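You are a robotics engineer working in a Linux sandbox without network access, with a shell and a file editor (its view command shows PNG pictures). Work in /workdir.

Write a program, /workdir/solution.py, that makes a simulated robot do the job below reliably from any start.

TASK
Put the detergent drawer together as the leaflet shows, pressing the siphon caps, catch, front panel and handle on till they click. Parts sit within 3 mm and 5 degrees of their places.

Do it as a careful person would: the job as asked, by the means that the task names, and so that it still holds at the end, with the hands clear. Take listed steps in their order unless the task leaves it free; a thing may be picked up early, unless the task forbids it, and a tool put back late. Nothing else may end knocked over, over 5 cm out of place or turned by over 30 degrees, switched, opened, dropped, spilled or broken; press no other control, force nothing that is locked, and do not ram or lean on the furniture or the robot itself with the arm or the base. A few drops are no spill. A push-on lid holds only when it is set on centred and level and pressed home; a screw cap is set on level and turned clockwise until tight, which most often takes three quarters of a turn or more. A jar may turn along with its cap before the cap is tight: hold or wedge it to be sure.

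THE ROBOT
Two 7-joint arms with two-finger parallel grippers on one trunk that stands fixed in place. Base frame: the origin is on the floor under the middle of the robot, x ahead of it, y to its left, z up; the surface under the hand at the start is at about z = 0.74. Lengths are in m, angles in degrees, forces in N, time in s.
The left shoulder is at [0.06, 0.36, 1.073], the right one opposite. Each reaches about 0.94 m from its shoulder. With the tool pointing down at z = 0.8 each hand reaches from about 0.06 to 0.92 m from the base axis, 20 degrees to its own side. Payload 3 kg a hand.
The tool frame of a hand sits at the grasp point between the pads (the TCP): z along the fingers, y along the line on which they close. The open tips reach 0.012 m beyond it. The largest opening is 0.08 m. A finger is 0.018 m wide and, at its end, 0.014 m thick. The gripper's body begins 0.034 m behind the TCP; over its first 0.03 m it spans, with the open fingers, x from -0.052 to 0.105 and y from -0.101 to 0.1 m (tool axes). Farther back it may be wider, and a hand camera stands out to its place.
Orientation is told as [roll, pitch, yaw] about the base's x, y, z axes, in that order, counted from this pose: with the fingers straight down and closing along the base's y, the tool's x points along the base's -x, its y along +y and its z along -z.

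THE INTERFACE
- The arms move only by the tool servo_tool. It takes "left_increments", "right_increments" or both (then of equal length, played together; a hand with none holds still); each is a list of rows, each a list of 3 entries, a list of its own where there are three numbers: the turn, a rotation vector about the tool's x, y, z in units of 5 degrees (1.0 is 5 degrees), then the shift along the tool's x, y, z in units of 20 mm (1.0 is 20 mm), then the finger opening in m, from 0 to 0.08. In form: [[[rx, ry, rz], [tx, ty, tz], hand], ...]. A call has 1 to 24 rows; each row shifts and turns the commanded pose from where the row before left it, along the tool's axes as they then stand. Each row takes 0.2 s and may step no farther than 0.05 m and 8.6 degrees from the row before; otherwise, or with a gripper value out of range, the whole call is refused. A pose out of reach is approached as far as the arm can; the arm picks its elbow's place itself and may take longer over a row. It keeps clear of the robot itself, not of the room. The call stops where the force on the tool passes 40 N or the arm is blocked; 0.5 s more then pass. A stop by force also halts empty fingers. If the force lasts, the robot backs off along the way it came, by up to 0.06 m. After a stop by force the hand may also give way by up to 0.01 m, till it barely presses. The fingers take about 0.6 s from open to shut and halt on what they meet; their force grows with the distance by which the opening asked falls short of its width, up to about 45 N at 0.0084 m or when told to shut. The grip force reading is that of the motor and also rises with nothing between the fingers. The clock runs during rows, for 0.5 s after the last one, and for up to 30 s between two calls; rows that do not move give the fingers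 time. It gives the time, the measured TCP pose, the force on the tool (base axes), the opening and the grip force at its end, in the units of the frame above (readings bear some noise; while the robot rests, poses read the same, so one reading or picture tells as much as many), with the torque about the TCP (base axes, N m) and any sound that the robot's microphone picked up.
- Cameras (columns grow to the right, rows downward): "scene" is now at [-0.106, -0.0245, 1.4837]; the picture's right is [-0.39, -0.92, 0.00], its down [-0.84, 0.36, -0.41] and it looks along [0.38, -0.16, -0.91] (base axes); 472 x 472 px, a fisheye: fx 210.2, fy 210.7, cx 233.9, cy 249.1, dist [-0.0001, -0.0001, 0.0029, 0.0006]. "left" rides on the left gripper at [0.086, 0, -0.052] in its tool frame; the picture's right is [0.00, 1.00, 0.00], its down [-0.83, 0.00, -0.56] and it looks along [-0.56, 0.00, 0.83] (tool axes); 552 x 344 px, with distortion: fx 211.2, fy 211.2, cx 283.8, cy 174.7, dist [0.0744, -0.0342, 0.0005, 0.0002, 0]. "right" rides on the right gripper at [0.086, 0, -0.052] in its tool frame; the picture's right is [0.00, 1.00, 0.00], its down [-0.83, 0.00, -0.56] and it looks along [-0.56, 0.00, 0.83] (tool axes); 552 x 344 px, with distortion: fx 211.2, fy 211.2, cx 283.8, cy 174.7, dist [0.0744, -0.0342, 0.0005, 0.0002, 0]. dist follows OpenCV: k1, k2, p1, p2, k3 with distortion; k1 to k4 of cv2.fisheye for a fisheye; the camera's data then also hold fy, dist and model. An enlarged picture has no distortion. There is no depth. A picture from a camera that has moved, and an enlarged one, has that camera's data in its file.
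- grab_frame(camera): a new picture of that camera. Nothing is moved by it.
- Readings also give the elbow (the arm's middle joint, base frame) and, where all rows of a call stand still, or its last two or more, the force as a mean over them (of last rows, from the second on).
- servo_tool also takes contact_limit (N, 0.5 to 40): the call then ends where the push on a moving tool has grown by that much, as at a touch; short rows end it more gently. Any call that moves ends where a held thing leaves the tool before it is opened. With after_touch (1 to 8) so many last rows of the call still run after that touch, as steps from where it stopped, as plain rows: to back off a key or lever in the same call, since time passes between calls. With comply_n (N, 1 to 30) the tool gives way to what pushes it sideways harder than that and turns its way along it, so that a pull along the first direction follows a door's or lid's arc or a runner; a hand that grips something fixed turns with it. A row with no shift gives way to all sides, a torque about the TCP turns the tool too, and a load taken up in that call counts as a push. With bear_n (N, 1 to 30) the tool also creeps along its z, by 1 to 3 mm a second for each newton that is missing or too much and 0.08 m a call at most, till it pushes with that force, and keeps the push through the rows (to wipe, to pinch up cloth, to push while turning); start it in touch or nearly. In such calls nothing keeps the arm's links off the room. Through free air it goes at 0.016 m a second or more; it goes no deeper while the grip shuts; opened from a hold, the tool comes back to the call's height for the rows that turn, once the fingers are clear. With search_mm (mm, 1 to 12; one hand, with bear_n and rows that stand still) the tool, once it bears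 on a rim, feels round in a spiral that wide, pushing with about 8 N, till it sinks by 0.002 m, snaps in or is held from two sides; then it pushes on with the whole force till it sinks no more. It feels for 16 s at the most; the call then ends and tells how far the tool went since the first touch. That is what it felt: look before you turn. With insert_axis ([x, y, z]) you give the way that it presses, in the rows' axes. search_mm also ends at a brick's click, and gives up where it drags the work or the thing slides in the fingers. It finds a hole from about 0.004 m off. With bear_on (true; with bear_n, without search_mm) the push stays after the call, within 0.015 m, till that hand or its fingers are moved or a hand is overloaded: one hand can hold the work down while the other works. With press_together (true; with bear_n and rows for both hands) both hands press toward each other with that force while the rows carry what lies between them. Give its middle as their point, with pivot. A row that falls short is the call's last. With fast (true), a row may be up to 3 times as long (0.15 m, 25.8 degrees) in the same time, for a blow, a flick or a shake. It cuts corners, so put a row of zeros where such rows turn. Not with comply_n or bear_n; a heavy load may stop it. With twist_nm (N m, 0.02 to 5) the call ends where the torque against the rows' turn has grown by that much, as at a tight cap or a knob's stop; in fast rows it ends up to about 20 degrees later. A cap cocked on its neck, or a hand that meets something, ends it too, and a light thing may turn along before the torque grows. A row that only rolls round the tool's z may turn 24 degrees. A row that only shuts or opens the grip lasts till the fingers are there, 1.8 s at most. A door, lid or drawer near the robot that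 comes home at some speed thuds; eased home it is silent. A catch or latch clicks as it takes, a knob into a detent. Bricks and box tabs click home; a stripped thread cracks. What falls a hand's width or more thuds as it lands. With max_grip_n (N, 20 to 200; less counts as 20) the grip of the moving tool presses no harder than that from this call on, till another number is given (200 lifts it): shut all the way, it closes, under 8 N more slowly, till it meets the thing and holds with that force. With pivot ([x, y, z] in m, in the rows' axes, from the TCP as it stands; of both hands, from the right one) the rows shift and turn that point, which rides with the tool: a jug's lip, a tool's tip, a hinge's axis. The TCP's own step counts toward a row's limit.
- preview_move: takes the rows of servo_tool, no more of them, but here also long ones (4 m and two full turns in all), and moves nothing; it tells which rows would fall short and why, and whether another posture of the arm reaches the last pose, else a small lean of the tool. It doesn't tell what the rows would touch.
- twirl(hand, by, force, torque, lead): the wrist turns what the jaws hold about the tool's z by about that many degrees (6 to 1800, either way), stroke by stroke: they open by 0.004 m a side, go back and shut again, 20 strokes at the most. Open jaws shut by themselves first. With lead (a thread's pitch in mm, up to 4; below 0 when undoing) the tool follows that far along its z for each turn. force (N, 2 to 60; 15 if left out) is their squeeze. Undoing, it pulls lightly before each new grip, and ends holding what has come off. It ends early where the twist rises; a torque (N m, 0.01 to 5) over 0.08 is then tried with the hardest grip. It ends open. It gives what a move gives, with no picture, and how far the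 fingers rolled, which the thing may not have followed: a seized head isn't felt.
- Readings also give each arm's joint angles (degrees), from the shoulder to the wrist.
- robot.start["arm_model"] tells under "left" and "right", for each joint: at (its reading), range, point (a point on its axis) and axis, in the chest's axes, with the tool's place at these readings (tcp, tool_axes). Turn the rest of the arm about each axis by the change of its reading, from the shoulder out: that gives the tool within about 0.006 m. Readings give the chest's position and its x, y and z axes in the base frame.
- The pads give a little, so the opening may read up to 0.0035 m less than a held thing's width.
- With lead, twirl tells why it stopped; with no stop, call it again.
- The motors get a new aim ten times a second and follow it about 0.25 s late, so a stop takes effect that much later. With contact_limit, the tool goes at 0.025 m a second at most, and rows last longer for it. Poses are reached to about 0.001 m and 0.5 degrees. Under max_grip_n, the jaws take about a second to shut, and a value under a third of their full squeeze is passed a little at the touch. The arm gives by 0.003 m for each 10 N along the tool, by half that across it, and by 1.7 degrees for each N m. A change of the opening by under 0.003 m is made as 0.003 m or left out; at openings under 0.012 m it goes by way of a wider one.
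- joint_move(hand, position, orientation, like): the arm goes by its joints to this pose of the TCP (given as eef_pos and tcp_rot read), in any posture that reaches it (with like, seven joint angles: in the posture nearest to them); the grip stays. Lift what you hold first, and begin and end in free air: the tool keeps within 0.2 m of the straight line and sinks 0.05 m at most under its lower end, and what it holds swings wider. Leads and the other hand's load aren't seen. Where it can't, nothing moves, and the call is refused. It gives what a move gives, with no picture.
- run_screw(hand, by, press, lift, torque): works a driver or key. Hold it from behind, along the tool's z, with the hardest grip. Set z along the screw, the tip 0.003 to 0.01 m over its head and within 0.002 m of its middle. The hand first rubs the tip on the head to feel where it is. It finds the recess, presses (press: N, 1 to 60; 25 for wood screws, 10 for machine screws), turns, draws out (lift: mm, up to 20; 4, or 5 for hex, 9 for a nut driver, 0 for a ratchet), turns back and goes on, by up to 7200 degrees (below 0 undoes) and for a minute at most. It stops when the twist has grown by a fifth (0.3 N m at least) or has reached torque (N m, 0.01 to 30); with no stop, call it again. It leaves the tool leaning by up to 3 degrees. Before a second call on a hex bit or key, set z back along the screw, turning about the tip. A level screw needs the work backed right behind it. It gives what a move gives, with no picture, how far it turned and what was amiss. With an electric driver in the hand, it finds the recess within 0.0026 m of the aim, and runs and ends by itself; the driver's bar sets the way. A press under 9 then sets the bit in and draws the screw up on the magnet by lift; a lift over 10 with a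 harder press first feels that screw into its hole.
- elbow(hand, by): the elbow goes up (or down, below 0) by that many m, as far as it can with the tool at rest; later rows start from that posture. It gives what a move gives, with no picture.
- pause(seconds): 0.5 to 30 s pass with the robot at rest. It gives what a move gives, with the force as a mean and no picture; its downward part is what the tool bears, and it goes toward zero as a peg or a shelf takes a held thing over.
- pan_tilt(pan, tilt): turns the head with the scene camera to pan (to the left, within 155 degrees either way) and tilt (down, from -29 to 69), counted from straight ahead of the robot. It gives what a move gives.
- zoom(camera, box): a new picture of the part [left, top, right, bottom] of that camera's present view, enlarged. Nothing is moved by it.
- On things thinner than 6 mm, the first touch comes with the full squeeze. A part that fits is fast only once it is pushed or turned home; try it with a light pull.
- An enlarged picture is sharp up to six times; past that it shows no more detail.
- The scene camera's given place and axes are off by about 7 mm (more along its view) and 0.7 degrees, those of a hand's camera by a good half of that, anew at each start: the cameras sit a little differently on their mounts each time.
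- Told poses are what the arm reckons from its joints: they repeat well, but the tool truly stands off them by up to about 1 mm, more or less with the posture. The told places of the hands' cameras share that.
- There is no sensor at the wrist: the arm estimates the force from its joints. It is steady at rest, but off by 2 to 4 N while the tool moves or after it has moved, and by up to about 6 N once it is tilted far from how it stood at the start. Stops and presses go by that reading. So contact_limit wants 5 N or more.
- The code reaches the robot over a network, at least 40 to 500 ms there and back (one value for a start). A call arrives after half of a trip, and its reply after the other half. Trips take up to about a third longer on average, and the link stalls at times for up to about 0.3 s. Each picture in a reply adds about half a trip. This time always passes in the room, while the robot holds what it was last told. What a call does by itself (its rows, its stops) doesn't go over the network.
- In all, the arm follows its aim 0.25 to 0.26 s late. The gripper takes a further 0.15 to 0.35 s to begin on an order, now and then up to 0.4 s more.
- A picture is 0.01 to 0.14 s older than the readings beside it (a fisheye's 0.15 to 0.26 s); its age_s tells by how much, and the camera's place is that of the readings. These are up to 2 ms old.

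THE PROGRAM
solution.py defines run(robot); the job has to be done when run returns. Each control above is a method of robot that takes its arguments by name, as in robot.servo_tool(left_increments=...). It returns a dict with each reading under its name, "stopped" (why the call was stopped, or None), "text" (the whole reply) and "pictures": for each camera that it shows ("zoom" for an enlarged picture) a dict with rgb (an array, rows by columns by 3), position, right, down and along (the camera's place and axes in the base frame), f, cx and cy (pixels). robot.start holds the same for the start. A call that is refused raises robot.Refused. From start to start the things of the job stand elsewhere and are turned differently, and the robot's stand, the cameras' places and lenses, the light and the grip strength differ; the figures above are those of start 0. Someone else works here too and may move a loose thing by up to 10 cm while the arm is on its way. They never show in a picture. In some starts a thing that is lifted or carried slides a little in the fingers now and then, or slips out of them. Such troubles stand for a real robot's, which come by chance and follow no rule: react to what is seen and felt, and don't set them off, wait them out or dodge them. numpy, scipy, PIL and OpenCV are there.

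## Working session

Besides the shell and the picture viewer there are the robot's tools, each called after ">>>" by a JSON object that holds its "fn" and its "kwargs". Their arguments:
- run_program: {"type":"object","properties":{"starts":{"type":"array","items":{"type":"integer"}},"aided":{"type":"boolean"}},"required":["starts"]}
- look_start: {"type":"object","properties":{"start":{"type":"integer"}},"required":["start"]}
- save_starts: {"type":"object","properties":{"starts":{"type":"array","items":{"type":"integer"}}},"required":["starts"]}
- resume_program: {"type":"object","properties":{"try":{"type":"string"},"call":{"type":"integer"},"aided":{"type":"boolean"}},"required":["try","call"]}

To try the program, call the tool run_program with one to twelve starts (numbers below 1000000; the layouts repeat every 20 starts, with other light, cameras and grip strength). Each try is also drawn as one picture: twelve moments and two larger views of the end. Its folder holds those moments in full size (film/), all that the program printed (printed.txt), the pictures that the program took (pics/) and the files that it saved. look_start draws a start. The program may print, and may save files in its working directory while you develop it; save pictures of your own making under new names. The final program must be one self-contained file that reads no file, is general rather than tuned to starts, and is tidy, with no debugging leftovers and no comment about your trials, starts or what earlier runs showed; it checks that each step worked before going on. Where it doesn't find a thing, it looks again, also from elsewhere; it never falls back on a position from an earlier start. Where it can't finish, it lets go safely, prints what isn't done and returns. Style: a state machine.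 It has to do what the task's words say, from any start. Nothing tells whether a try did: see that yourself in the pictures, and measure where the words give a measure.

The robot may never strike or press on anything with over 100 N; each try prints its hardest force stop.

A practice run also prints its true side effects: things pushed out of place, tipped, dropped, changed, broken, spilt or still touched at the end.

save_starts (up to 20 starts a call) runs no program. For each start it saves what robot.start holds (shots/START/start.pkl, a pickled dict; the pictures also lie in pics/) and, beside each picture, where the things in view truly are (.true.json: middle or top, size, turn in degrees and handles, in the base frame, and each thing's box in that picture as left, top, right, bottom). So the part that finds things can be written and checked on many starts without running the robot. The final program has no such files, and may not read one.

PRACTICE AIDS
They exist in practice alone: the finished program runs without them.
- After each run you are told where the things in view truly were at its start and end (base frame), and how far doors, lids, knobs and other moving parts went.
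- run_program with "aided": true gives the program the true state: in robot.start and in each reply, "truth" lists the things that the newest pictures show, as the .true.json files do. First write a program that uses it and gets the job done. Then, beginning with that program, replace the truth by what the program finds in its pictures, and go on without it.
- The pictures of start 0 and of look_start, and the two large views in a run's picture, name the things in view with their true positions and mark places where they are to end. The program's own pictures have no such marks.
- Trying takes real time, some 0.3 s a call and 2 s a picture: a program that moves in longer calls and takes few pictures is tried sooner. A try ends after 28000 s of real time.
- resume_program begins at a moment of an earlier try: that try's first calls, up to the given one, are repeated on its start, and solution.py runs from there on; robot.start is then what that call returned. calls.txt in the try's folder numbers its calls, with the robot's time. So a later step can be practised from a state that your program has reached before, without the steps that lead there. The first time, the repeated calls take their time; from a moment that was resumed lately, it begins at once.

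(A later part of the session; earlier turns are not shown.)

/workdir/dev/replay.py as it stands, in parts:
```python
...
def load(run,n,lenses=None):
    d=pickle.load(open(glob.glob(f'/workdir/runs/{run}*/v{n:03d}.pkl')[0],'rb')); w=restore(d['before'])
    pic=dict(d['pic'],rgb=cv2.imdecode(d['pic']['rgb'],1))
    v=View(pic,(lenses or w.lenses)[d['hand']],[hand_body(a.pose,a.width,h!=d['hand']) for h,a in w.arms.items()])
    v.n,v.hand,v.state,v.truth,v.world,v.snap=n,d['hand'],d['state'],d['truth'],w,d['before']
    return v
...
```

```bash
cd /workdir && cat src/70_job* && cat dev/log.py
```

```text
# ---------------------------------------------------------------- the job

# Points of view for a survey, for the left hand (mirrored for the right): position, yaw and pitch.
STATIONS = [((0.62, 0.22, 1.08), 0, 25), ((0.70, 0.28, 1.08), -70, 15),
            ((0.58, 0.42, 1.02), 20, 25), ((0.44, 0.2, 1.04), 0, 15),
            ((0.74, 0.4, 1.0), -20, 10), ((0.5, 0.3, 1.14), -45, 20)]
# Sideways offsets (mm) that are tried in turn when a part meets a rim instead of going in.
RETRIES = [(0, 0), (0, 0), (0.9, 0.5), (-0.9, -0.5), (0.9, -0.5), (-0.9, 0.5), (1.8, 0), (-1.8, 0), (0, 1.2), (0, -1.2)]
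MOST_VISITS = 9


class Job:
    """The state machine. Each state is a method that returns the next one."""

    def __init__(self, robot):
        self.rig, self.world = Rig(robot), World()
        self.planner = Planner(self.rig, self.world)
        self.move, self.calibrated, self.jams, self.clicks = None, False, 0, 0

    def run(self):
        state, visits = self.survey, collections.Counter()
        while state:
            visits[state, self.step] += 1
            if visits[state, self.step] > MOST_VISITS:
                state = self.give_up
            try:
                state = state()
            except self.rig.robot.Refused as refusal:
                print("Refused:", refusal)
                state = None if state == self.give_up else self.survey

    @property
    def step(self):
        return next((step for step in self.world.steps if not step.done), None)

    @property
    def moved(self):
        """The step whose part the present move takes; None if it takes the shell."""
        return next((step for step in self.world.steps if step.part is self.move.body), None)

    # ---- shared actions

    def travel(self, arm, goal):
        """Goes to the goal through free air, after sending the other arm away if it is in the way.
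        Returns why it was stopped, or None."""
        other = self.rig.other(arm)
        if arm.drift() > 40:
            arm.glide(raised(arm.aim, max(0.0, CRUISE + 0.06 - self.planner.lowest(arm, arm.aim))))
            arm.unfold(arm.aim)
        if goal is not arm.parking and self.planner.crowds(arm, self.planner.route(arm, goal)):
            self.travel(other, other.parking)
        stopped = arm.play(self.planner.route(arm, goal))
        if stopped == "fell short" and self.planner.lowest(arm, arm.pose) > CRUISE - 0.01:
            arm.unfold(arm.parking)
            stopped = arm.play(self.planner.route(arm, goal))
        if not stopped and arm.drift() > 20:
            self.rig.call("elbow", hand=arm.name, by=0.3)
        return stopped

    def holding(self):
        return self.move.arm.width > max(0.8 * MM, self.move.width - 7 * MM)

    def release(self):
        """Opens the fingers and lifts them clear."""
        arm = self.move.arm
        arm.load = None
        arm.grip(self.move.width + SLACK)
        arm.glide(raised(arm.aim, HOVER), 0.015)

    def observe(self, arm, target, part):
        """An enlarged view of the part from across the holding hand's own view, by the other hand; or none."""
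        other, own = self.rig.other(arm), unit((apply(arm.pose, CAMERA_IN_TOOL) - target)[:2])
        points = apply(part.pose, part.shape.points[::max(1, len(part.shape.points) // 40)])
        screens = [arm.hand()] + self.world.leaflet

        def fault(eye):
            hidden = np.any([screen.hides(points, eye) for screen in screens], 0).mean()
            return 3 * (unit((eye - target)[:2]) @ own) ** 2 + 4 * hidden + 3 * np.linalg.norm(eye - target)
        other.opening = OPEN
        post = self.planner.vantage(other, target, (0.3, 0.38, 0.46, 0.56), (18, 26, 36), fault)
        if post is None or (post is not other.aim and self.travel(other, post)):
            return []
        return [other.look(np.vstack([part.corners(), target + box(*[(-0.05, 0.05)] * 2, (-0.07, 0))]))]

    def measure_in_hand(self, views):
        """Fits the held part to the views, allowing for more and more slip. Returns whether it was seen."""
        arm, part = self.move.arm, self.move.body
        start, found = part.pose, []
        for slip, swing in ((1.5, 2), (5, 12)):
            part.pose = start
            found.append((fit(part, views, slide_in(arm.pose, part, slip, swing), self.world.known()) - 0.01 * slip, part.pose))
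        score, part.pose = max(found, key=lambda entry: entry[0])
        return score > 0.2

    # ---- states

    def survey(self):
        """Looks over the table from above, from more and more places till everything is found."""
        views = []
        for position, yaw, pitch in STATIONS:
            for arm in self.rig.arms:
                arm.opening = arm.opening if arm.load else OPEN
                self.travel(arm, tool_pose(np.multiply(position, (1, arm.side, 1)), yaw * arm.side, pitch))
            for arm in self.rig.arms:
                views.append(arm.look())
                views[-1].hidden_by += [Body(a.load.shape, a.load.pose) for a in self.rig.arms if a.load]
                if len(views) <= 2 and not self.calibrated:
                    views[-1].learn_cast()
            if len(views) in (4, 8, 12) and self.world.find_fixtures(views):
                self.world.settle(views, [] if self.calibrated else [arm.lens for arm in self.rig.arms])
                if not self.calibrated:
                    self.world.take_stock(views)
                    if not self.calibrate(views):
                        return self.survey
                if self.world.take_stock(views):
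                    return self.carry if any(arm.load for arm in self.rig.arms) else self.plan
        return self.plan if self.calibrated and self.step.part else self.give_up

    def calibrate(self, views):
        """Adds close views of the shell from different sides and fits the lenses. Returns whether all agree."""
        target, close = self.world.shell.centre(), []
        for arm in self.rig.arms:
            seen = []
            for _ in range(2):
                def fault(eye):
                    likeness_to_seen = max((unit((eye - target)[:2]) @ side for side in seen), default=0)
                    return 6 * np.linalg.norm(eye - target) + 2 * likeness_to_seen
                post = self.planner.vantage(arm, target, (0.24, 0.3, 0.38), (40, 60), fault, alone=True)
                if post is not None and not self.travel(arm, post):
                    seen.append(unit((apply(post, CAMERA_IN_TOOL) - target)[:2]))
                    close.append(arm.look())
        scores = self.world.settle(views + close, [arm.lens for arm in self.rig.arms])
        self.calibrated = min(scores) > 0.22
        if not self.calibrated:
            for arm in self.rig.arms:
                arm.lens.error = np.zeros(7)
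        return self.calibrated

    def plan(self):
        if self.step is None:
            return self.finish
        if self.step.part is None:
            return self.survey
        self.move, self.jams = self.planner.plan(self.step), 0
        return self.approach if self.move else self.survey

    def approach(self):
        """Hovers over the thing and looks whether it is where it was thought to be."""
        arm, body = self.move.arm, self.move.body
        arm.opening = OPEN
        if self.travel(arm, raised(body.pose @ self.move.hold, HOVER)):
            return self.survey
        before, view = body.pose, arm.look()
        if not (self.world.sight(body, view) if body is self.world.shell else self.world.examine(self.moved, view)):
            return self.survey
        distance, angle = gap(before @ self.move.hold, body.pose @ self.move.hold)
        tool, others = body.pose @ self.move.hold, self.world.obstacles()
        return self.grasp if distance < 0.012 and angle < 14 and has_room(tool, self.move.width, others, MM) else self.plan

    def grasp(self):
        arm, body = self.move.arm, self.move.body
        tool = body.pose @ self.move.hold
        arm.opening = self.move.width + SLACK
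        arm.home_in(raised(tool, 0.045))
        if arm.lower(tool, 8, 5 * MM) < 2.5 * MM:
            arm.grip(0)
            if self.holding() and arm.width < self.move.width + 3 * MM:
                return self.slide if body is self.world.shell else self.lift
        self.release()
        return self.approach

    def slide(self):
        """Slides the shell over the table to where the hands can work on it."""
        arm, shell = self.move.arm, self.world.shell
        hold, start = inv(shell.pose) @ arm.aim, shell.pose
        yaw, way = heading(inv(start) @ self.move.goal), (self.move.goal - start)[:3, 3]
        count = int(max(np.linalg.norm(way) / 0.008, abs(yaw) / 3)) + 1
        arm.play([shift(*way * s) @ start @ turn("z", yaw * s) @ hold for s in np.arange(1, count + 1) / count])
        there = arm.pose @ inv(hold)
        shell.pose = on_table(*there[:2, 3], heading(there))
        self.release()
        return self.plan if self.world.sight(shell, arm.look()) else self.survey

    def lift(self):
        arm, part = self.move.arm, self.move.body
        part.ride(arm)
        part.local = shift(y=-apply(part.local, self.move.hold[:3, 3])[1]) @ part.local
        arm.load = part
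        arm.glide(raised(arm.aim, 0.04), 0.008)
        return self.carry if self.holding() else self.dropped

    def carry(self):
        """Brings the part to just above its goal."""
        arm, part = self.move.arm, self.move.body
        goal = self.world.shell.pose @ self.move.rest if self.move.goal is None else self.move.goal
        floor = max(body.corners()[:, 2].max() for body in self.world.drawer()) + 9 * MM
        rise = max(0.035, floor - goal[2, 3]) if self.move.goal is None else 0.035
        stopped = self.travel(arm, raised(goal, rise) @ inv(part.local))
        if not self.holding():
            return self.dropped
        return self.survey if stopped else self.align if self.move.goal is None else self.set_down

    def set_down(self):
        """Puts the part on the table, to be taken again in another way."""
        arm, part = self.move.arm, self.move.body
        self.measure_in_hand([arm.look(part.corners())])
        arm.home_in(raised(self.move.goal, 0.025) @ inv(part.local))
        arm.lower(raised(self.move.goal, -1.5 * MM) @ inv(part.local), 6)
        if not self.holding():
            return self.dropped
        part.ride(None)
        part.pose = self.move.rest
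        self.release()
        return self.plan

    def align(self):
        """Measures the shell and the held part together, with both hands' cameras."""
        arm, part, world = self.move.arm, self.move.body, self.world
        whole, bodies = arm.look(), world.known() + [part]
        if not world.sight(world.shell, whole, [part]):
            return self.survey
        seated = Body(part.shape, world.shell.pose @ self.move.rest)
        views = [arm.look(np.vstack([part.corners(), seated.corners()]))]
        for view in self.observe(arm, part.centre(), part):
            if pin(view, world.shell, spread(1.5, 1.5, 0.2, 0.3), bodies) > 0.22:
                views.append(view)
        if not self.holding():
            return self.dropped
        if not self.measure_in_hand(views):
            return self.align
        whole.play = views[0].play = 0.2
        adjust({world.shell: spread(1, 0.4, 0.05, 0.5), part: slide_in(arm.pose, part, 1, 1)}, [whole] + views, bodies)
        return self.insert

    def seated_tool(self):
        return self.world.shell.pose @ self.move.rest @ inv(self.move.body.local)

    def insert(self):
        """Lowers the part into its guides, and lifts it again if it meets a rim."""
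        arm, kind, shell = self.move.arm, self.step.kind, self.world.shell
        offset = shell.pose[:3, :2] @ RETRIES[self.jams % len(RETRIES)] * MM
        goal, self.clicks = shift(*offset) @ self.seated_tool(), self.rig.clicks
        arm.home_in(raised(goal, arm.aim[2, 3] - goal[2, 3]))
        depth = kind.early * MM if kind.early else -2.5 * MM
        height = arm.lower(raised(goal, depth), 8) + depth
        if not self.holding():
            return self.dropped
        if height < max(kind.bite, 2.5) * MM:
            return self.press if kind.bite and not kind.early else self.let_go
        self.jams += 1
        arm.glide(raised(arm.aim, kind.entry * MM + 8 * MM - height), 0.008)
        return self.carry

    def press_down(self, arm):
        """Presses harder and harder till a click is heard."""
        for limit in (20, 31):
            if self.rig.clicks == self.clicks:
                arm.lower(raised(arm.aim, -0.016), limit, 1.5 * MM)

    def press(self):
        self.press_down(self.move.arm)
        return self.let_go

    def let_go(self):
        part = self.move.body
        part.carrier, part.local = self.world.shell, self.move.rest
        self.release()
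        return self.push if self.step.kind.bite and self.rig.clicks == self.clicks else self.check

    def check(self):
        """Looks whether the part sits in its place."""
        arm, part, step, world = self.move.arm, self.move.body, self.step, self.world
        arm.grip(OPEN)
        view = arm.look()
        if not world.sight(world.shell, view):
            return self.survey
        seen = Body(part.shape, part.pose)
        score = fit(seen, [view], spread(0.7, 0.7, 0.7, 1), world.known(but=[part]))
        distance, angle = gap(seen.pose, part.pose)
        step.done = score > 0.25 and distance < 3 * MM and angle < 4
        return self.plan if step.done else self.push

    def push(self):
        """Presses the part home with the shut fingertips, and feels whether it stands as high as it should."""
        arm, part, kind = self.move.arm, self.move.body, self.step.kind
        goal = self.world.shell.pose @ self.move.rest @ self.move.hold
        goal[:3, 3] = apply(part.pose, np.array(kind.crown) * MM) - goal[:3, 2] * TIP
        arm.opening = 0.0
        self.travel(arm, raised(goal, 0.05))
        arm.home_in(raised(goal, 0.05))
        arm.lower(raised(goal, -6 * MM), 8)
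        if kind.bite and arm.pose[2, 3] > goal[2, 3] - 3 * MM:
            self.press_down(arm)
        felt = abs(arm.pose[2, 3] - goal[2, 3]) < 3 * MM
        arm.glide(raised(arm.aim, HOVER), 0.015)
        self.step.done = felt
        return self.plan if felt else self.dropped

    def dropped(self):
        """The part is no longer where it should be, so it has to be found again."""
        self.moved.part, self.move.arm.load = None, None
        return self.survey

    def withdraw(self):
        for arm in self.rig.arms:
            arm.opening = OPEN
            self.travel(arm, arm.parking)

    def finish(self):
        self.withdraw()
        print("The drawer is put together.")

    def give_up(self):
        """Puts down what a hand holds, withdraws and tells what is not done."""
        print("Not done:", ", ".join(step.name for step in self.world.steps if not step.done))
        self.withdraw()


def run(robot):
    Job(robot).run()


# ======== practice logging (not part of the final program)
import pickle, time, traceback, sys
np.set_printoptions(precision=2, suppress=True, linewidth=200)
_LOG = open('log.txt', 'w'); _N = [0]; _J = [None]; _C = [0]
def log(*a): print(*a, file=_LOG, flush=True)
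def show(T): return '[%.1f %.1f %.1f | %.1f %.1f %.1f]' % (*(T[:3, 3] * 1000), *Rotation.from_matrix(T[:3, :3]).as_euler('xyz', degrees=True))
def _snapshot(job):
    w = job.world
    def car(b): return None if b.carrier is None else 'shell' if b.carrier is w.shell else 'holder' if b.carrier is w.holder else b.carrier.name
    m = job.move
    return dict(shell=w.shell.pose, holder=w.holder.pose, leaflet=[b.pose for b in w.leaflet], parts=[s.part and (car(s.part), s.part.local, s.part.pose) for s in w.steps],
                done=[s.done for s in w.steps], lens=[(a.lens.error, a.lens.cast) for a in job.rig.arms], call=_C[0], clicks=job.rig.clicks - job.clicks,
                arms=[(a.aim, a.opening, a.pose, a.width) for a in job.rig.arms], jams=job.jams,
                move=m and (m.arm.name, next((i for i, s in enumerate(w.steps) if s.part is m.body), -1), m.hold, m.width, m.goal, m.rest))
_look = Arm.look
def look(self, points=None):
    v = _look(self, points); _N[0] += 1; v.n = _N[0]
    pic = dict(rgb=cv2.imencode('.png', v.rgb)[1], position=v.told[:3, 3], right=v.told[:3, 0], down=v.told[:3, 1], along=v.told[:3, 2], f=v.f, cx=v.middle[0], cy=v.middle[1], dist=v.bend)
    pickle.dump(dict(hand=self.name, pic=pic, before=_snapshot(_J[0]), truth=self.rig.readings.get('truth'), state=_S[0]), open('v%03d.pkl' % v.n, 'wb'))
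    return v
Arm.look = look
_call = Rig.call
def call(self, control, **k):
    r = _call(self, control, **k); _C[0] += 1
    if control in ('servo_tool', 'joint_move', 'elbow'):
        h = k.get('hand') or ('left' if 'left_increments' in k else 'right'); a = self.arms[h == 'right']
        heard = [l for l in r['text'].split('\n') if l.startswith('heard')]
        opts = {x: y for x, y in k.items() if 'increments' not in x and control == 'servo_tool'}
        if r['stopped'] or heard or opts or control == 'joint_move':
            log('    c%d' % _C[0], h[0], control[:5], opts, 'z%.1f' % ((a.pose[2, 3] - TABLE) * 1e3), 'F', np.array(r[h + '_contact_force']), 'w%.1f' % (a.width * 1e3), re.sub(r'\(.*?\)|the force on the tool changed by as much as was asked|; the commanded pose now lies.*?got', '', r['stopped'] or '')[:170], *heard)
    return r
Rig.call = call
_play = Arm.play
def play(self, poses, **k):
    r = _play(self, poses, **k)
    if r == 'fell short': log('    FELL SHORT', self.name, show(poses[-1]), show(self.pose), self.joints)
    elif len(poses) > 6 and not k:
        d = np.abs(self.solve(self.aim)[0][0] - self.joints).max()
        if d > 35: log('    posture off', self.name, round(d), self.joints)
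    return r
Arm.play = play
_home = Arm.home_in
def home_in(self, goal):
    c = _C[0]; r = _home(self, goal)
    if _S[0] == 'insert' or _C[0] - c > 2: log('    home', _C[0] - c, show(inv(goal) @ self.pose))
    return r
Arm.home_in = home_in
_fit = fit
def fit(body, views, doubt, others=(), tries=60):
    p = body.pose; s = _fit(body, views, doubt, others, tries)
    if _S[0] not in ('survey',):
        name = [k for k, x in SHAPES.items() if x is body.shape][0]
        log('    fit', name, [v.n for v in views], '%.2f' % s, show(inv(p) @ body.pose))
    return s
_S = ['']
def _wrap(name):
    f = getattr(Job, name)
    def g(self):
        _S[0] = name; t = time.process_time()
        log('%s %s c%d t%.0f v%d' % (name.upper(), self.step and self.step.name, _C[0], self.rig.readings['t'], _N[0]))
        r = f(self); m = self.move
        if name == 'plan' and m and self.step: log('    move', m.arm.name, self.moved and self.moved.name, 'seat' if m.goal is None else show(m.goal), 'pick', show(m.body.pose @ m.hold), 'cost %.1f' % m.cost)
        if name == 'align' and m.arm.load: log('    in hand', show(m.body.local @ m.hold), 'shell', show(self.world.shell.pose))
        if name in ('insert', 'press') and m.arm.load: log('    part at', show(inv(self.world.shell.pose @ m.rest) @ m.body.pose))
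        if name == 'survey': log('    lens', [np.r_[a.lens.error[:3] * 1e3, np.degrees(a.lens.error[3:6])] for a in self.rig.arms], 'shell', show(self.world.shell.pose), [s.part and (s.part.centre()[:2] * 1e3).round().astype(int).tolist() for s in self.world.steps if s.kind.stand is None])
        if time.process_time() - t > 6: log('    cpu %.0f' % (time.process_time() - t))
        pickle.dump(_snapshot(self), open('s%03d_%s.pkl' % (_C[0], name), 'wb'))
        return r
    g.__name__ = name
    setattr(Job, name, g)
for _n in STATES if 'STATES' in globals() else 'survey plan approach grasp slide lift carry set_down align insert press let_go push check dropped finish give_up'.split(): _wrap(_n)
_settle = World.settle
def settle(self, views, lenses=()):
    r = _settle(self, views, lenses); log('    settle', np.array(r), 'wobble', np.array([np.linalg.norm(v.wobble[:3]) * 1e3 for v in views])); return r
World.settle = settle
def run(robot):
    job = _J[0] = Job(robot); t0 = time.time()
    try: job.run()
    except Exception: log(traceback.format_exc()); print(traceback.format_exc()[-600:])
    log('END t%.0f calls %d views %d cpu %.0f real %.0f' % (job.rig.readings['t'], _C[0], _N[0], time.process_time(), time.time() - t0))
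```

```bash
cd /workdir && for f in build summ replay core ed t_world t_plan t_search fake; do echo "#### $f"; cat dev/$f.py; done
```

```text
#### build
"""usage: build.py [extra files...]  -> solution.py = src/[0-8]*.py + extras"""
import glob,sys
files=sorted(glob.glob('/workdir/src/[0-8]*.py'))+sys.argv[1:]
open('/workdir/solution.py','w').write(''.join(open(f).read() for f in files))
print(sum(1 for _ in open('/workdir/solution.py')),'lines')
#### summ
"""usage: summ.py RUNPREFIX  -> one compact block per run"""
import sys,glob,re
AB=dict(SURVEY='SURVEY',PLAN='p',APPROACH='a',GRASP='g',SLIDE='SLIDE',LIFT='l',CARRY='c',SET_DOWN='D',ALIGN='A',INSERT='I',PRESS='P',LET_GO='o',PUSH='U',CHECK='k',DROPPED='DROPPED',FINISH='FIN',GIVE_UP='GIVEUP')
for d in sorted(glob.glob('/workdir/runs/'+sys.argv[1]+'*')):
    L=open(d+'/log.txt').read().split('\n'); out=[]; cur=None; notes=[]
    for l in L:
        m=re.match(r'([A-Z_]+) (.*?) c(\d+) t(\d+) v(\d+)',l)
        if m:
            if m[2]!=cur: cur=m[2]; out.append(' | %s c%s:'%(cur.split()[0],m[3]))
            a=AB.get(m[1],m[1]); out.append(a if len(a)==1 else ' %s(c%s) '%(a,m[3]))
        elif l.startswith('    move'): out.append('<%s>'%l.split()[1][0].upper())
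        elif 'heard: snap' in l: out.append('*')
        elif 'heard' in l: out.append('[%s]'%l.split('heard:')[1].strip())
        elif 'FELL' in l: out.append('[short]')
        elif 'joint' in l: out.append('[J]')
        elif l.startswith('    !'): out.append('[%s]'%l[5:].strip())
        elif l.startswith('END') or 'Error' in l: notes.append(l)
    s=''.join(out); s=re.sub(r'p<(.)>aglcAI(P\*)?ok',r'\1ok',s)
    print(d.split('/')[-1],*notes,'\n  ',s[:1500])
#### replay
exec(open('/workdir/dev/fake.py').read())
class FakeArm:
    def __init__(s,name,st): s.name=name; s.aim,s.opening,s.pose,s.width=st
def restore(snap,layout=None):
    w=World(); w.shell.pose=snap['shell']; w.holder.pose=snap['holder']; w.leaflet=[Body(SHAPES['leaflet'],p) for p in snap['leaflet']]
    w.arms={h:FakeArm(h,a) for h,a in zip(HANDS,snap['arms'])}
    w.lenses={h:Lens(*[x.copy() for x in l]) for h,l in zip(HANDS,snap['lens'])}
    car={None:None,'shell':w.shell,'holder':w.holder,**w.arms}
    for s,p,d in zip(w.steps,snap['parts'],snap['done']):
        s.part=p and Body(s.kind.shape,p[1],car[p[0]]); s.done=d
    return w
def load(run,n,lenses=None):
    d=pickle.load(open(glob.glob(f'/workdir/runs/{run}*/v{n:03d}.pkl')[0],'rb')); w=restore(d['before'])
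    pic=dict(d['pic'],rgb=cv2.imdecode(d['pic']['rgb'],1))
    v=View(pic,(lenses or w.lenses)[d['hand']],[hand_body(a.pose,a.width,h!=d['hand']) for h,a in w.arms.items()])
    v.n,v.hand,v.state,v.truth,v.world,v.snap=n,d['hand'],d['state'],d['truth'],w,d['before']
    return v
def everything(w): return w.known()+[s.part for s in w.steps if s.part and s.part not in w.known()]
#### core
import pickle,glob,time,sys,os,json
for _f in sorted(glob.glob('/workdir/src/[0-8]*.py')): exec(compile(open(_f).read(),_f,'exec'))
np.set_printoptions(precision=2,suppress=True,linewidth=200)
def overlay(view,bodies,scale=1,label=''):
    im=cv2.resize(view.rgb,None,fx=scale,fy=scale,interpolation=cv2.INTER_CUBIC)
    for b in bodies:
        t=Trace(view,b,bodies,1.5*MM,most=3000)
        if not t.count: continue
        w,_=t.matches()
        for p,a in zip(t.pixels,w):
            x,y=np.round((p+0.5)*scale-0.5).astype(int); im[y:y+1+(scale>1.2),x:x+2]=(0,255,0) if a>0.3 else (255,0,0)
    cv2.putText(im,label,(3,12),0,0.45,(255,255,0),1)
    return im
def pack(ims,out,W=1660):
    rows=[[]];w=0
    for i in ims:
        if w+i.shape[1]>W and rows[-1]: rows.append([]);w=0
        rows[-1].append(i);w+=i.shape[1]
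    H=sum(max(i.shape[0] for i in r) for r in rows); W=max(sum(i.shape[1] for i in r) for r in rows); M=np.zeros((H,W,3),np.uint8);y=0
    for r in rows:
        x=0
        for i in r: M[y:y+i.shape[0],x:x+i.shape[1]]=i;x+=i.shape[1]
        y+=max(i.shape[0] for i in r)
    cv2.imwrite(out,M[...,::-1])
def show(T):
    return '[%.1f %.1f %.1f | %.2f %.2f %.2f]'%(*(T[:3,3]*1000),*Rotation.from_matrix(T[:3,:3]).as_euler('xyz',degrees=True))
#### ed
def sub(p,*pairs):
    p='/workdir/'+p; s=open(p).read()
    for a,b in zip(pairs[::2],pairs[1::2]):
        assert a in s,(p,a)
        s=s.replace(a,b)
    open(p,'w').write(s)
def between(p,a,b,new):
    p='/workdir/'+p; s=open(p).read(); i=s.index(a); j=s.index(b,i+1) if b else len(s)
    open(p,'w').write(s[:i]+new+s[j:])
#### t_world
exec(open('/workdir/dev/fake.py').read())
os.makedirs('/workdir/dev/worlds',exist_ok=True)
for n in (map(int,sys.argv[1:]) if len(sys.argv)>1 else range(20)):
    views,tr=survey(n); t0=time.time()
    for v in views[:2]: v.learn_cast()
    def err(b,name,per=180):
        if b is None: return 'NO '+name
        c=b.centre(); ts=[t for t in tr if t['name']==name]
        if not ts: return name[:4]+' ?'
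        t=min(ts,key=lambda t:np.hypot(*(c[:2]-t['centre'][:2])))
        tilt=np.degrees(np.arccos(np.clip(b.pose[2,2],-1,1)))
        yaw=(heading(b.pose)-t['yaw']+per/2)%per-per/2
        if name=='cap': yaw=(yaw+90+180)%360-180 if tilt>5 else 0
        bad=np.hypot(*(c[:2]-t['centre'][:2]))>0.006 or abs(tilt-t['tilt'])>10 or abs(yaw)>20
        return '%s%s %d,%d/%d'%('!!' if bad else '',name[:4],*np.round((c[:2]-t['centre'][:2])*1000),yaw)
    w=World(); ok=w.find_fixtures(views); t1=time.time()
    sc=w.settle(views,[v.lens for v in views[:2]]); t2=time.time()
    ok2=w.take_stock(views)
    print(n,ok,ok2,np.array(sc),err(w.shell,'shell',360),err(w.holder,'holder',360),'|'.join(err(s.part,s.name,360 if s.name in('handle','cap') else 180) for s in w.steps if s.kind.stand is None),len(w.table.clutter),'%.0f %.0f %.0f'%(t1-t0,t2-t1,time.time()-t2),flush=True)
    w.table.chart.views=w.table.chart.masks=None
    pickle.dump(dict(shell=w.shell.pose,holder=w.holder.pose,leaflet=[b.pose for b in w.leaflet],parts=[s.part and s.part.pose for s in w.steps],table=w.table),open(f'/workdir/dev/worlds/{n}.pkl','wb'))
#### t_plan
exec(open('/workdir/dev/fake.py').read())
def load_world(n):
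    d=pickle.load(open(f'/workdir/dev/worlds/{n}.pkl','rb')); _,tr=survey(n)
    w=World(); w.table=d['table']; w.leaflet=[Body(SHAPES['leaflet'],p) for p in d['leaflet']]
    T={t['name']:t for t in tr}
    w.shell.pose=on_table(*T['shell']['centre'][:2],T['shell']['yaw'])@shift(0,.0035,0); w.holder.pose=on_table(*T['holder']['centre'][:2],T['holder']['yaw'])
    caps=[t for t in tr if t['name']=='cap']
    for s,p in zip(w.steps,d['parts']):
        if s.kind.stand is None:
            t=T[s.name] if s.name!='cap' else min(caps,key=lambda t:np.hypot(*(p[:2,3]-t['centre'][:2])))
            if s.name=='cap' or t['tilt']>5:
                b=Body(s.kind.shape,p); b.pose=shift(*(t['centre'][:2]-b.centre()[:2]))@p; s.part=b
            else: s.part=Body(s.kind.shape,on_table(*t['centre'][:2],t['yaw']))
    w.table.clutter=[c for c in w.table.clutter if all(np.linalg.norm((c.centre()-s.part.centre())[:2])>0.05 for s in w.steps)]
    return w
def simulate(n,w,verbose=False):
    rig=Rig(FakeRobot(n)); P=Planner(rig,w); out=[]; t0=time.time()
    for s in w.steps:
        for k in range(6):
            t1=time.time(); m=P.plan(s)
            if m is None: out.append('FAIL '+s.name); break
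            body=m.body
            if body is w.shell: out.append('SLIDE(%s %.0f,%.0f,%.0f %.0fs)'%(m.arm.name[0],*((m.goal-w.shell.pose)[:2,3]*100),heading(inv(w.shell.pose)@m.goal),time.time()-t1))
            elif body is not s.part: out.append('CLEAR')
            tag=m.arm.name[0].upper()+'%.0f'%lean_of(body.pose@m.hold)
            if m.goal is None:
                s.part.carrier=w.shell; s.part.local=m.rest; s.done=True
                out.append('%s:%s>%.0f'%(s.name[:3],tag,lean_of(s.part.pose@m.hold))+('(%.1f)'%m.cost if m.cost>1.5 else '')); break
            if body is not w.shell: out.append('[%s>%.0f %.2f,%.2f]'%(tag,lean_of(m.goal@m.hold),*m.rest[:2,3]))
            body.pose=m.rest
        if not s.done: s.part.carrier=w.shell; s.part.local=s.seat; s.done=True
    return ' '.join(out)+' %.0fs'%(time.time()-t0)
if __name__=='__main__':
    for n in (map(int,sys.argv[1:]) if len(sys.argv)>1 else range(20)):
        print(n,simulate(n,load_world(n)),flush=True)
#### t_search
exec(open('/workdir/dev/replay.py').read())
def case(run,ns,i,place=None,drop=True):
    views=[load(run,n) for n in ns]; w=load(run,ns[-1]).world
    for v in views: v.lens=w.lenses[v.hand]
    part=w.steps[i].part; known=w.known(but=[part]); shape=w.steps[i].kind.shape
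    if place is None: place=part.centre()+(0.03,-0.02,0)
    t=time.time(); s=Search(shape,views,known,np.array(place)); t1=time.time(); g=s.guesses(); t2=time.time()
    out=[]
    for m,b in g:
        if len(out)<6 and all(np.abs(b.corners().mean(0)-o.corners().mean(0)).max()>0.008 or abs(b.pose[:3,2]@o.pose[:3,2])<0.95 or b.pose[:3,2]@o.pose[:3,2]<0 for _,o in out): out.append((m,b))
    print(run,w.steps[i].name,'%.1f %.1f'%(t1-t,t2-t1),'truth',part and show(part.pose))
    res=[]
    for m,b in out:
        sc=fit(b,views,spread(3,3,4,4),known,20); sc,L=edge_score(b,views,known)
        m2=s.merits(b.pose[None,:3,:3],b.centre()[None],2)[0]
        print('   %5.0f %5.0f  %.2f %4.0f %4.0f clr %.1f'%(m*1e6,m2*1e6,sc,L*1e3,(sc-.25)*L*1e3,clearance(b,known)*1e3),show(b.pose)); res.append((m2,b))
    b=max(res,key=lambda r:r[0])[1]; ims=[]
    for v in views[:3]:
        px,d=v.project(b.centre()[None]); im=overlay(v,[b],2); ims.append(cv2.getRectSubPix(im,(270,220),tuple(map(float,px[0]*2))))
    return ims,s
if __name__=='__main__':
    ims=[]
    for a in [('016_start72',(10,12,13),0,(0.65,0.26,0.76)),('016_start65',(24,26,27),2,(0.48,0.11,0.76)),('015_start42',(68,69,70,71),2),('015_start42',(68,69,70,71),6),('015_start42',(68,69,70,71),1),('015_start42',(68,69,70,71),8)]:
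        ims+=case(*a)[0]
    pack(ims,'/tmp/o.png')
#### fake
exec(open('/workdir/dev/core.py').read())
class FakeRobot:
    class Refused(Exception): pass
    def __init__(s,n): s.start=pickle.load(open(f'/workdir/shots/{n}/start.pkl','rb'))
def truth(n):
    out={}
    for c in('scene','left','right'):
        for t in json.load(open(f'/workdir/shots/{n}/pics/000_{c}.true.json'))['things']:
            out[(t['name'],tuple(t['centre']))]=t
    return list(out.values())
NAMES={'drawer shell':'shell','liquid flap':'flap','softener insert':'insert','siphon cap':'cap','stop catch':'catch','front panel':'panel','pull handle':'handle','slotted holder':'holder'}
def survey(n):
    d=pickle.load(open(glob.glob(f'/workdir/runs/0[01][09]_start{20+n}/survey.pkl')[0],'rb'))
    L={h:Lens() for h in HANDS}
    views=[View(p,L[h],[hand_body(*x,whole=g!=h) for x,g in zip(hands,HANDS)]) for h,p,hands,_ in d]
    tr={}
    for o in d:
        for t in o[3]: tr[(t['name'],tuple(t['centre']))]=dict(t,name=NAMES.get(t['name'],t['name']))
    return views,list(tr.values())
```

```bash
cd /workdir && (timeout 560 python3 dev/t_plan.py 0 1 2 3 4 5 6 7 8 9 > /tmp/tp1.txt 2>&1 &) ; timeout 560 python3 dev/t_plan.py 10 11 12 13 14 15 16 17 18 19 > /tmp/tp2.txt 2>&1; sleep 5; cat /tmp/tp1.txt /tmp/tp2.txt
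```

```text
0 lon:L0>0 fla:L0>0 sho:L0>0 [L48>37 0.46,-0.03] cap:R0>0 cap:R0>0 ins:R0>0 cat:R8>8(1.7) pan:L0>0 han:R0>0 1s
1 lon:L0>0 fla:L0>0 sho:L0>0 cap:R0>0 cap:R0>0 ins:R0>0 cat:R0>0 pan:L0>0 han:R0>0 1s
2 lon:L0>0 fla:L0>0 sho:L0>0 [R3>3 0.47,0.04] [L48>37 0.55,0.54] cap:L0>0 cap:R8>8 ins:L0>0 [R30>55 0.55,-0.18] cat:R0>0 pan:L0>0 han:R0>0 3s
3 lon:L0>0 fla:L0>0 sho:R0>0 [R5>5 0.61,-0.49] [R48>37 0.61,-0.51] cap:R0>0 [R5>5 0.61,-0.49] [R48>37 0.61,-0.51] cap:R0>0 ins:R0>0 SLIDE(r -4,-2,0 1s) cat:R0>0 pan:L0>0 han:R8>8(1.6) 3s
4 lon:L0>0 fla:L0>0 sho:L0>0 [R33>52 0.61,-0.30] cap:R0>0 cap:R0>0 ins:R0>0 cat:R0>0 pan:L0>0 han:R0>0 1s
5 lon:R0>0 fla:L0>0 sho:R0>0 [R3>3 0.48,-0.56] [R48>37 0.49,-0.57] cap:R0>0 cap:R0>0 ins:R0>0 [L30>50 0.64,-0.06] cat:R0>0 pan:L0>0 han:R0>0 2s
6 lon:L0>0 fla:L0>0 sho:R0>0 CLEAR [R0>0 0.64,-0.33] [R5>5 0.54,-0.58] [R48>37 0.55,-0.57] cap:R0>0 cap:R0>0 ins:R0>0 [R45>35 0.61,-0.36] cat:R0>0 pan:L0>0 han:R0>0 4s
7 lon:L0>0 fla:L0>0 sho:L0>0 [R3>3 0.54,-0.03] [L25>55 0.52,0.00] cap:L0>0 cap:R0>0 ins:R0>0 cat:R0>0 pan:L8>8 han:R0>0 2s
8 lon:R0>0 fla:R0>0(1.7) sho:R0>0 [R3>3 0.55,-0.52] [R48>37 0.55,-0.57] cap:R0>0 cap:R0>0 ins:R0>0 [R45>35 0.55,-0.06] cat:R0>0 pan:R8>8(1.5) han:R0>0 2s
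9 lon:L0>0 fla:L0>0 sho:R0>0 [R40>40 0.61,-0.30] cap:R0>0 [R3>3 0.61,-0.31] [R48>37 0.61,-0.33] cap:R0>0 ins:R0>0 [R0>0 0.61,-0.40] [R30>55 0.61,-0.42] cat:R0>0 pan:L0>0 han:R0>0 3s
10 lon:L0>0 fla:L0>0 sho:L0>0 [R33>52 0.61,-0.24] cap:R0>0 cap:R0>0 ins:R0>0 cat:R0>0 pan:L0>0 han:R0>0 1s
11 lon:L8>8(1.7) SLIDE(r -10,-0,75 1s) fla:L0>0 sho:L0>0 cap:R0>0 cap:R0>0 ins:R0>0 cat:R0>0 SLIDE(r -0,-0,30 0s) pan:L0>0 han:R0>0 2s
12 lon:L0>0 fla:L0>0 sho:L0>0 [R3>3 0.49,0.10] [L33>52 0.52,0.15] cap:L0>0 [L3>3 0.52,0.17] [R25>55 0.49,0.12] cap:L0>0 ins:R0>0 cat:R8>8 pan:L8>8 han:R8>8 3s
13 lon:L0>0 fla:L0>0(2.0) sho:L0>0 cap:R0>0 cap:R0>0 ins:L0>0 [R45>35 0.58,-0.48] cat:R0>0 pan:L0>0 han:R0>0 1s
14 SLIDE(r -10,12,-0 1s) lon:L0>0 fla:L0>0 sho:L0>0 [L9>9 0.63,0.52] [L33>43 0.64,0.51] cap:L0>0 cap:R0>0 ins:R0>0 cat:R15>15(3.0) pan:L8>8 han:R0>0 2s
15 lon:L0>0 fla:L0>0 sho:L0>0 cap:R0>0 cap:R0>0 ins:R0>0 cat:R0>0 pan:L0>0 han:R0>0 1s
16 lon:L0>0 fla:L0>0 sho:L0>0 [R10>10 0.54,-0.11] [R33>43 0.55,-0.12] cap:R0>0 cap:R8>8 ins:R8>8 cat:R0>0 pan:L8>8(4.2) [R0>0 0.58,-0.15] han:L15>15(3.8) 2s
17 lon:L0>0 fla:L0>0 sho:L0>0 cap:R0>0 cap:R0>0 [R37>37 0.64,-0.42] ins:R0>0 cat:R0>0 pan:L8>8 han:R0>0 1s
18 lon:L0>0 fla:L0>0 sho:L0>0 SLIDE(l -6,-0,0 48s) [R33>52 0.64,-0.30] cap:R0>0 cap:R0>0 ins:R15>15(3.4) [R0>0 0.61,-0.12] cat:L0>0 pan:L0>0 [R30>30 0.64,-0.15] han:R0>0 49s
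19 lon:L0>0 fla:L0>0 sho:L0>0 cap:R0>0 [R48>37 0.58,-0.21] cap:R0>0 ins:R0>0 cat:R0>0 pan:L0>0 han:R0>0 1s
```

```bash
cd /workdir && mkdir -p /tmp/old && sed 's#/workdir/src/#/workdir/dev/src_016/#' dev/core.py > /tmp/old/core.py && sed 's#/workdir/dev/core.py#/tmp/old/core.py#' dev/fake.py > /tmp/old/fake.py && sed 's#/workdir/dev/fake.py#/tmp/old/fake.py#' dev/t_plan.py > /tmp/old/t_plan.py && ls dev/src_016 && timeout 500 python3 /tmp/old/t_plan.py 2 3 5 6 7 8 9 12 14 16 18
```

```text
00_head.py
10_geometry.py
20_parts.py
25_kinds.py
30_views.py
35_finding.py
40_arms.py
50_world.py
60_planner.py
70_job.py
2 lon:L0>0 fla:L0>0 sho:L0>0 [R2>2 0.47,0.02] [R40>40 0.52,-0.12] cap:R0>0 cap:R8>8 ins:L0>0 [R30>55 0.55,-0.18] cat:R0>0 pan:L0>0 han:R0>0 2s
3 lon:L0>0 fla:L0>0 sho:R0>0 [R5>5 0.62,-0.50] [R33>52 0.61,-0.51] cap:R0>0 SLIDE(r -6,2,0 2s) [R3>3 0.59,-0.20] [L25>55 0.49,0.09] cap:R0>0 ins:R0>0 cat:R0>0 pan:L0>0 han:R8>8(1.6) 5s
5 lon:R0>0 fla:L0>0 sho:R0>0 [R2>2 0.47,-0.57] [R47>38 0.49,-0.57] cap:R0>0 cap:R0>0 ins:R0>0 [L30>55 0.40,0.15] cat:R0>0 pan:L0>0 han:R0>0 1s
6 lon:L0>0 fla:L0>0 sho:R0>0 CLEAR [R0>0 0.64,-0.33] [R25>55 0.55,-0.57] cap:R0>0 cap:R0>0 ins:R0>0 [R45>35 0.61,-0.36] cat:R0>0 pan:L0>0 han:R0>0 2s
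7 lon:L0>0 fla:L0>0 sho:L0>0 [R2>2 0.53,-0.04] [R40>40 0.52,-0.12] cap:R0>0 cap:R0>0 ins:R0>0 cat:R0>0 pan:L8>8 han:R0>0 2s
8 lon:R0>0 fla:R0>0(1.7) sho:R0>0 [R2>2 0.53,-0.54] [R33>52 0.55,-0.57] cap:R0>0 cap:R0>0 ins:R0>0 [R30>55 0.55,-0.06] cat:R0>0 pan:R8>8(1.5) han:R0>0 2s
9 lon:L0>0 fla:L0>0 sho:R0>0 [R40>40 0.61,-0.30] cap:R0>0 [R3>3 0.62,-0.32] [R47>38 0.61,-0.33] cap:R0>0 ins:R0>0 [R0>0 0.62,-0.43] [R45>35 0.61,-0.42] cat:R0>0 pan:L0>0 han:R0>0 2s
12 lon:L0>0 fla:L0>0 sho:L0>0 [R2>2 0.49,0.10] [L47>38 0.52,0.15] cap:L0>0 [L2>2 0.52,0.17] [R25>55 0.49,0.12] cap:L0>0 ins:R0>0 cat:R8>8 pan:L8>8 han:R8>8 3s
14 SLIDE(r -10,12,-0 0s) lon:L0>0 fla:L0>0 sho:L0>0 SLIDE(l 2,2,15 3s) [L2>2 0.63,0.09] [R40>40 0.61,-0.03] cap:L8>8 SLIDE(l -6,-4,-45 1s) cap:R0>0 ins:R0>0 [R0>0 0.61,-0.15] cat:L0>0 pan:L0>0 han:R0>0 6s
16 lon:L0>0 fla:L0>0 sho:L0>0 [R10>10 0.54,-0.11] [R33>43 0.55,-0.12] cap:R0>0 cap:R8>8 ins:R8>8 cat:R0>0 pan:L8>8(4.2) [R0>0 0.58,-0.15] han:L15>15(3.9) 2s
18 lon:L0>0 fla:L0>0 sho:L0>0 SLIDE(l -6,-0,0 1s) [R33>52 0.64,-0.30] cap:R0>0 cap:R0>0 ins:R15>15(3.5) [R0>0 0.61,-0.12] cat:L0>0 pan:L0>0 [R30>30 0.64,-0.15] han:R0>0 2s
```

View /workdir/start0/pics/000_scene.png

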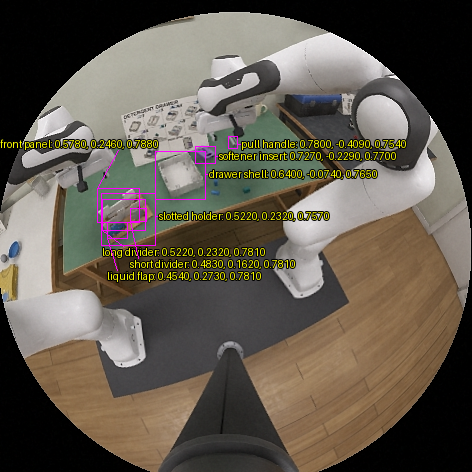

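```bash
cd /workdir && grep -h -B3 -A1 "^DROPPED" runs/015*/log.txt runs/016*/log.txt | cut -c1-260; python3 - <<'E'
import pickle,glob
d=pickle.load(open(glob.glob('/workdir/runs/016_start72/v010.pkl')[0],'rb'))
for t in d['truth']: print(t)
E
```

```text
LIFT catch c186 t341 v44
CARRY catch c187 t343 v44
    c188 r servo {} z161.3 F [-2.8  0.8 -2. ] w0.0 stopped in row 24 : the held thing left the tool; the commanded pose is now the measured one heard: thud
DROPPED catch c188 t348 v44
SURVEY catch c188 t348 v44
--
LIFT cap c103 t206 v26
CARRY cap c104 t208 v26
    c105 r servo {} z64.0 F [-1.1 -0.2 -1.6] w0.0 stopped in row 1 : the held thing left the tool; the commanded pose is now the measured one
DROPPED cap c105 t209 v26
SURVEY cap c105 t209 v26
--
LIFT short divider c67 t148 v19
CARRY short divider c68 t150 v19
    c70 l servo {} z171.4 F [-1.3  0.4 -0.4] w0.0 stopped in row 4 : the held thing left the tool; the commanded pose is now the measured one
DROPPED short divider c70 t155 v19
SURVEY short divider c70 t155 v19
--
LIFT short divider c82 t173 v23
CARRY short divider c83 t175 v23
    c84 r servo {} z169.7 F [-0.3 -1.5  0. ] w0.0 stopped in row 4 : the held thing left the tool; the commanded pose is now the measured one
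DROPPED short divider c84 t176 v23
SURVEY short divider c84 t176 v23
--
    fit cap [34] 0.67 [-0.0 0.3 0.2 | 1.3 0.2 0.0]
    c142 r servo {} z56.1 F [-0.5  1.7 -0.4] w0.0 stopped in row 1 : the held thing left the tool; the commanded pose is now the measured one
    c143 r servo {'contact_limit': 6} z48.8 F [-2.1 -0.6  1. ] w0.0 stopped in row 5 : 
DROPPED cap c143 t341 v34
SURVEY cap c143 t341 v34
--
    c81 l servo {'contact_limit': 8} z70.0 F [-0.4 -0.1  0.6] w15.0 
LIFT short divider c82 t166 v21
    c83 l servo {} z110.5 F [-0.6  0.9 -0.7] w0.0 stopped in row 6 : the held thing left the tool; the commanded pose is now the measured one
DROPPED short divider c83 t167 v21
SURVEY short divider c83 t167 v21
--
LIFT long divider c25 t63 v9
CARRY long divider c26 t65 v9
    c29 l servo {} z170.4 F [ 0.1 -0.5 -0.2] w0.0 stopped in row 6 : the held thing left the tool; the commanded pose is now the measured one
DROPPED long divider c29 t73 v9
SURVEY long divider c29 t73 v9
{'name': 'drawer shell', 'centre': [0.567, -0.011, 0.765], 'size': [0.167, 0.227, 0.05], 'yaw': 106.0, 'tilt': 0, 'foot_top_z': [0.74, 0.79]}
{'name': 'long divider', 'centre': [0.615, 0.254, 0.775], 'size': [0.013, 0.213, 0.062], 'yaw': 11.0, 'tilt': 42, 'foot_top_z': [0.748, 0.802]}
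{'name': 'short divider', 'centre': [0.612, 0.192, 0.781], 'size': [0.062, 0.003, 0.062], 'yaw': -75.0, 'tilt': 0, 'foot_top_z': [0.75, 0.812]}
{'name': 'liquid flap', 'centre': [0.582, 0.303, 0.781], 'size': [0.086, 0.003, 0.062], 'yaw': -75.0, 'tilt': 3, 'foot_top_z': [0.75, 0.812]}
{'name': 'softener insert', 'centre': [0.652, -0.202, 0.77], 'size': [0.062, 0.104, 0.06], 'yaw': 43.0, 'tilt': 0, 'foot_top_z': [0.74, 0.8]}
{'name': 'siphon cap', 'centre': [0.423, -0.172, 0.749], 'size': [0.021, 0.021, 0.033], 'yaw': 149.0, 'tilt': 85, 'foot_top_z': [0.738, 0.761]}
{'name': 'siphon cap', 'centre': [0.553, -0.237, 0.749], 'size': [0.021, 0.021, 0.033], 'yaw': -130.0, 'tilt': 85, 'foot_top_z': [0.738, 0.761]}
{'name': 'stop catch', 'centre': [0.444, -0.226, 0.755], 'size': [0.028, 0.016, 0.031], 'yaw': -56.0, 'tilt': 0, 'foot_top_z': [0.74, 0.771]}
{'name': 'front panel', 'centre': [0.707, 0.276, 0.788], 'size': [0.19, 0.014, 0.076], 'yaw': -75.0, 'tilt': 0, 'foot_top_z': [0.75, 0.826]}
{'name': 'pull handle', 'centre': [0.757, -0.379, 0.754], 'size': [0.092, 0.029, 0.028], 'yaw': -114.0, 'tilt': 0, 'foot_top_z': [0.74, 0.768]}
{'name': 'slotted holder', 'centre': [0.651, 0.261, 0.757], 'size': [0.23, 0.16, 0.034], 'yaw': -75.0, 'tilt': 0, 'foot_top_z': [0.74, 0.774]}
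{'name': 'leaflet', 'centre': [0.912, -0.128, 0.873], 'size': [0.42, 0.193, 0.265], 'yaw': -91.0, 'tilt': 0, 'foot_top_z': [0.74, 1.005]}
```

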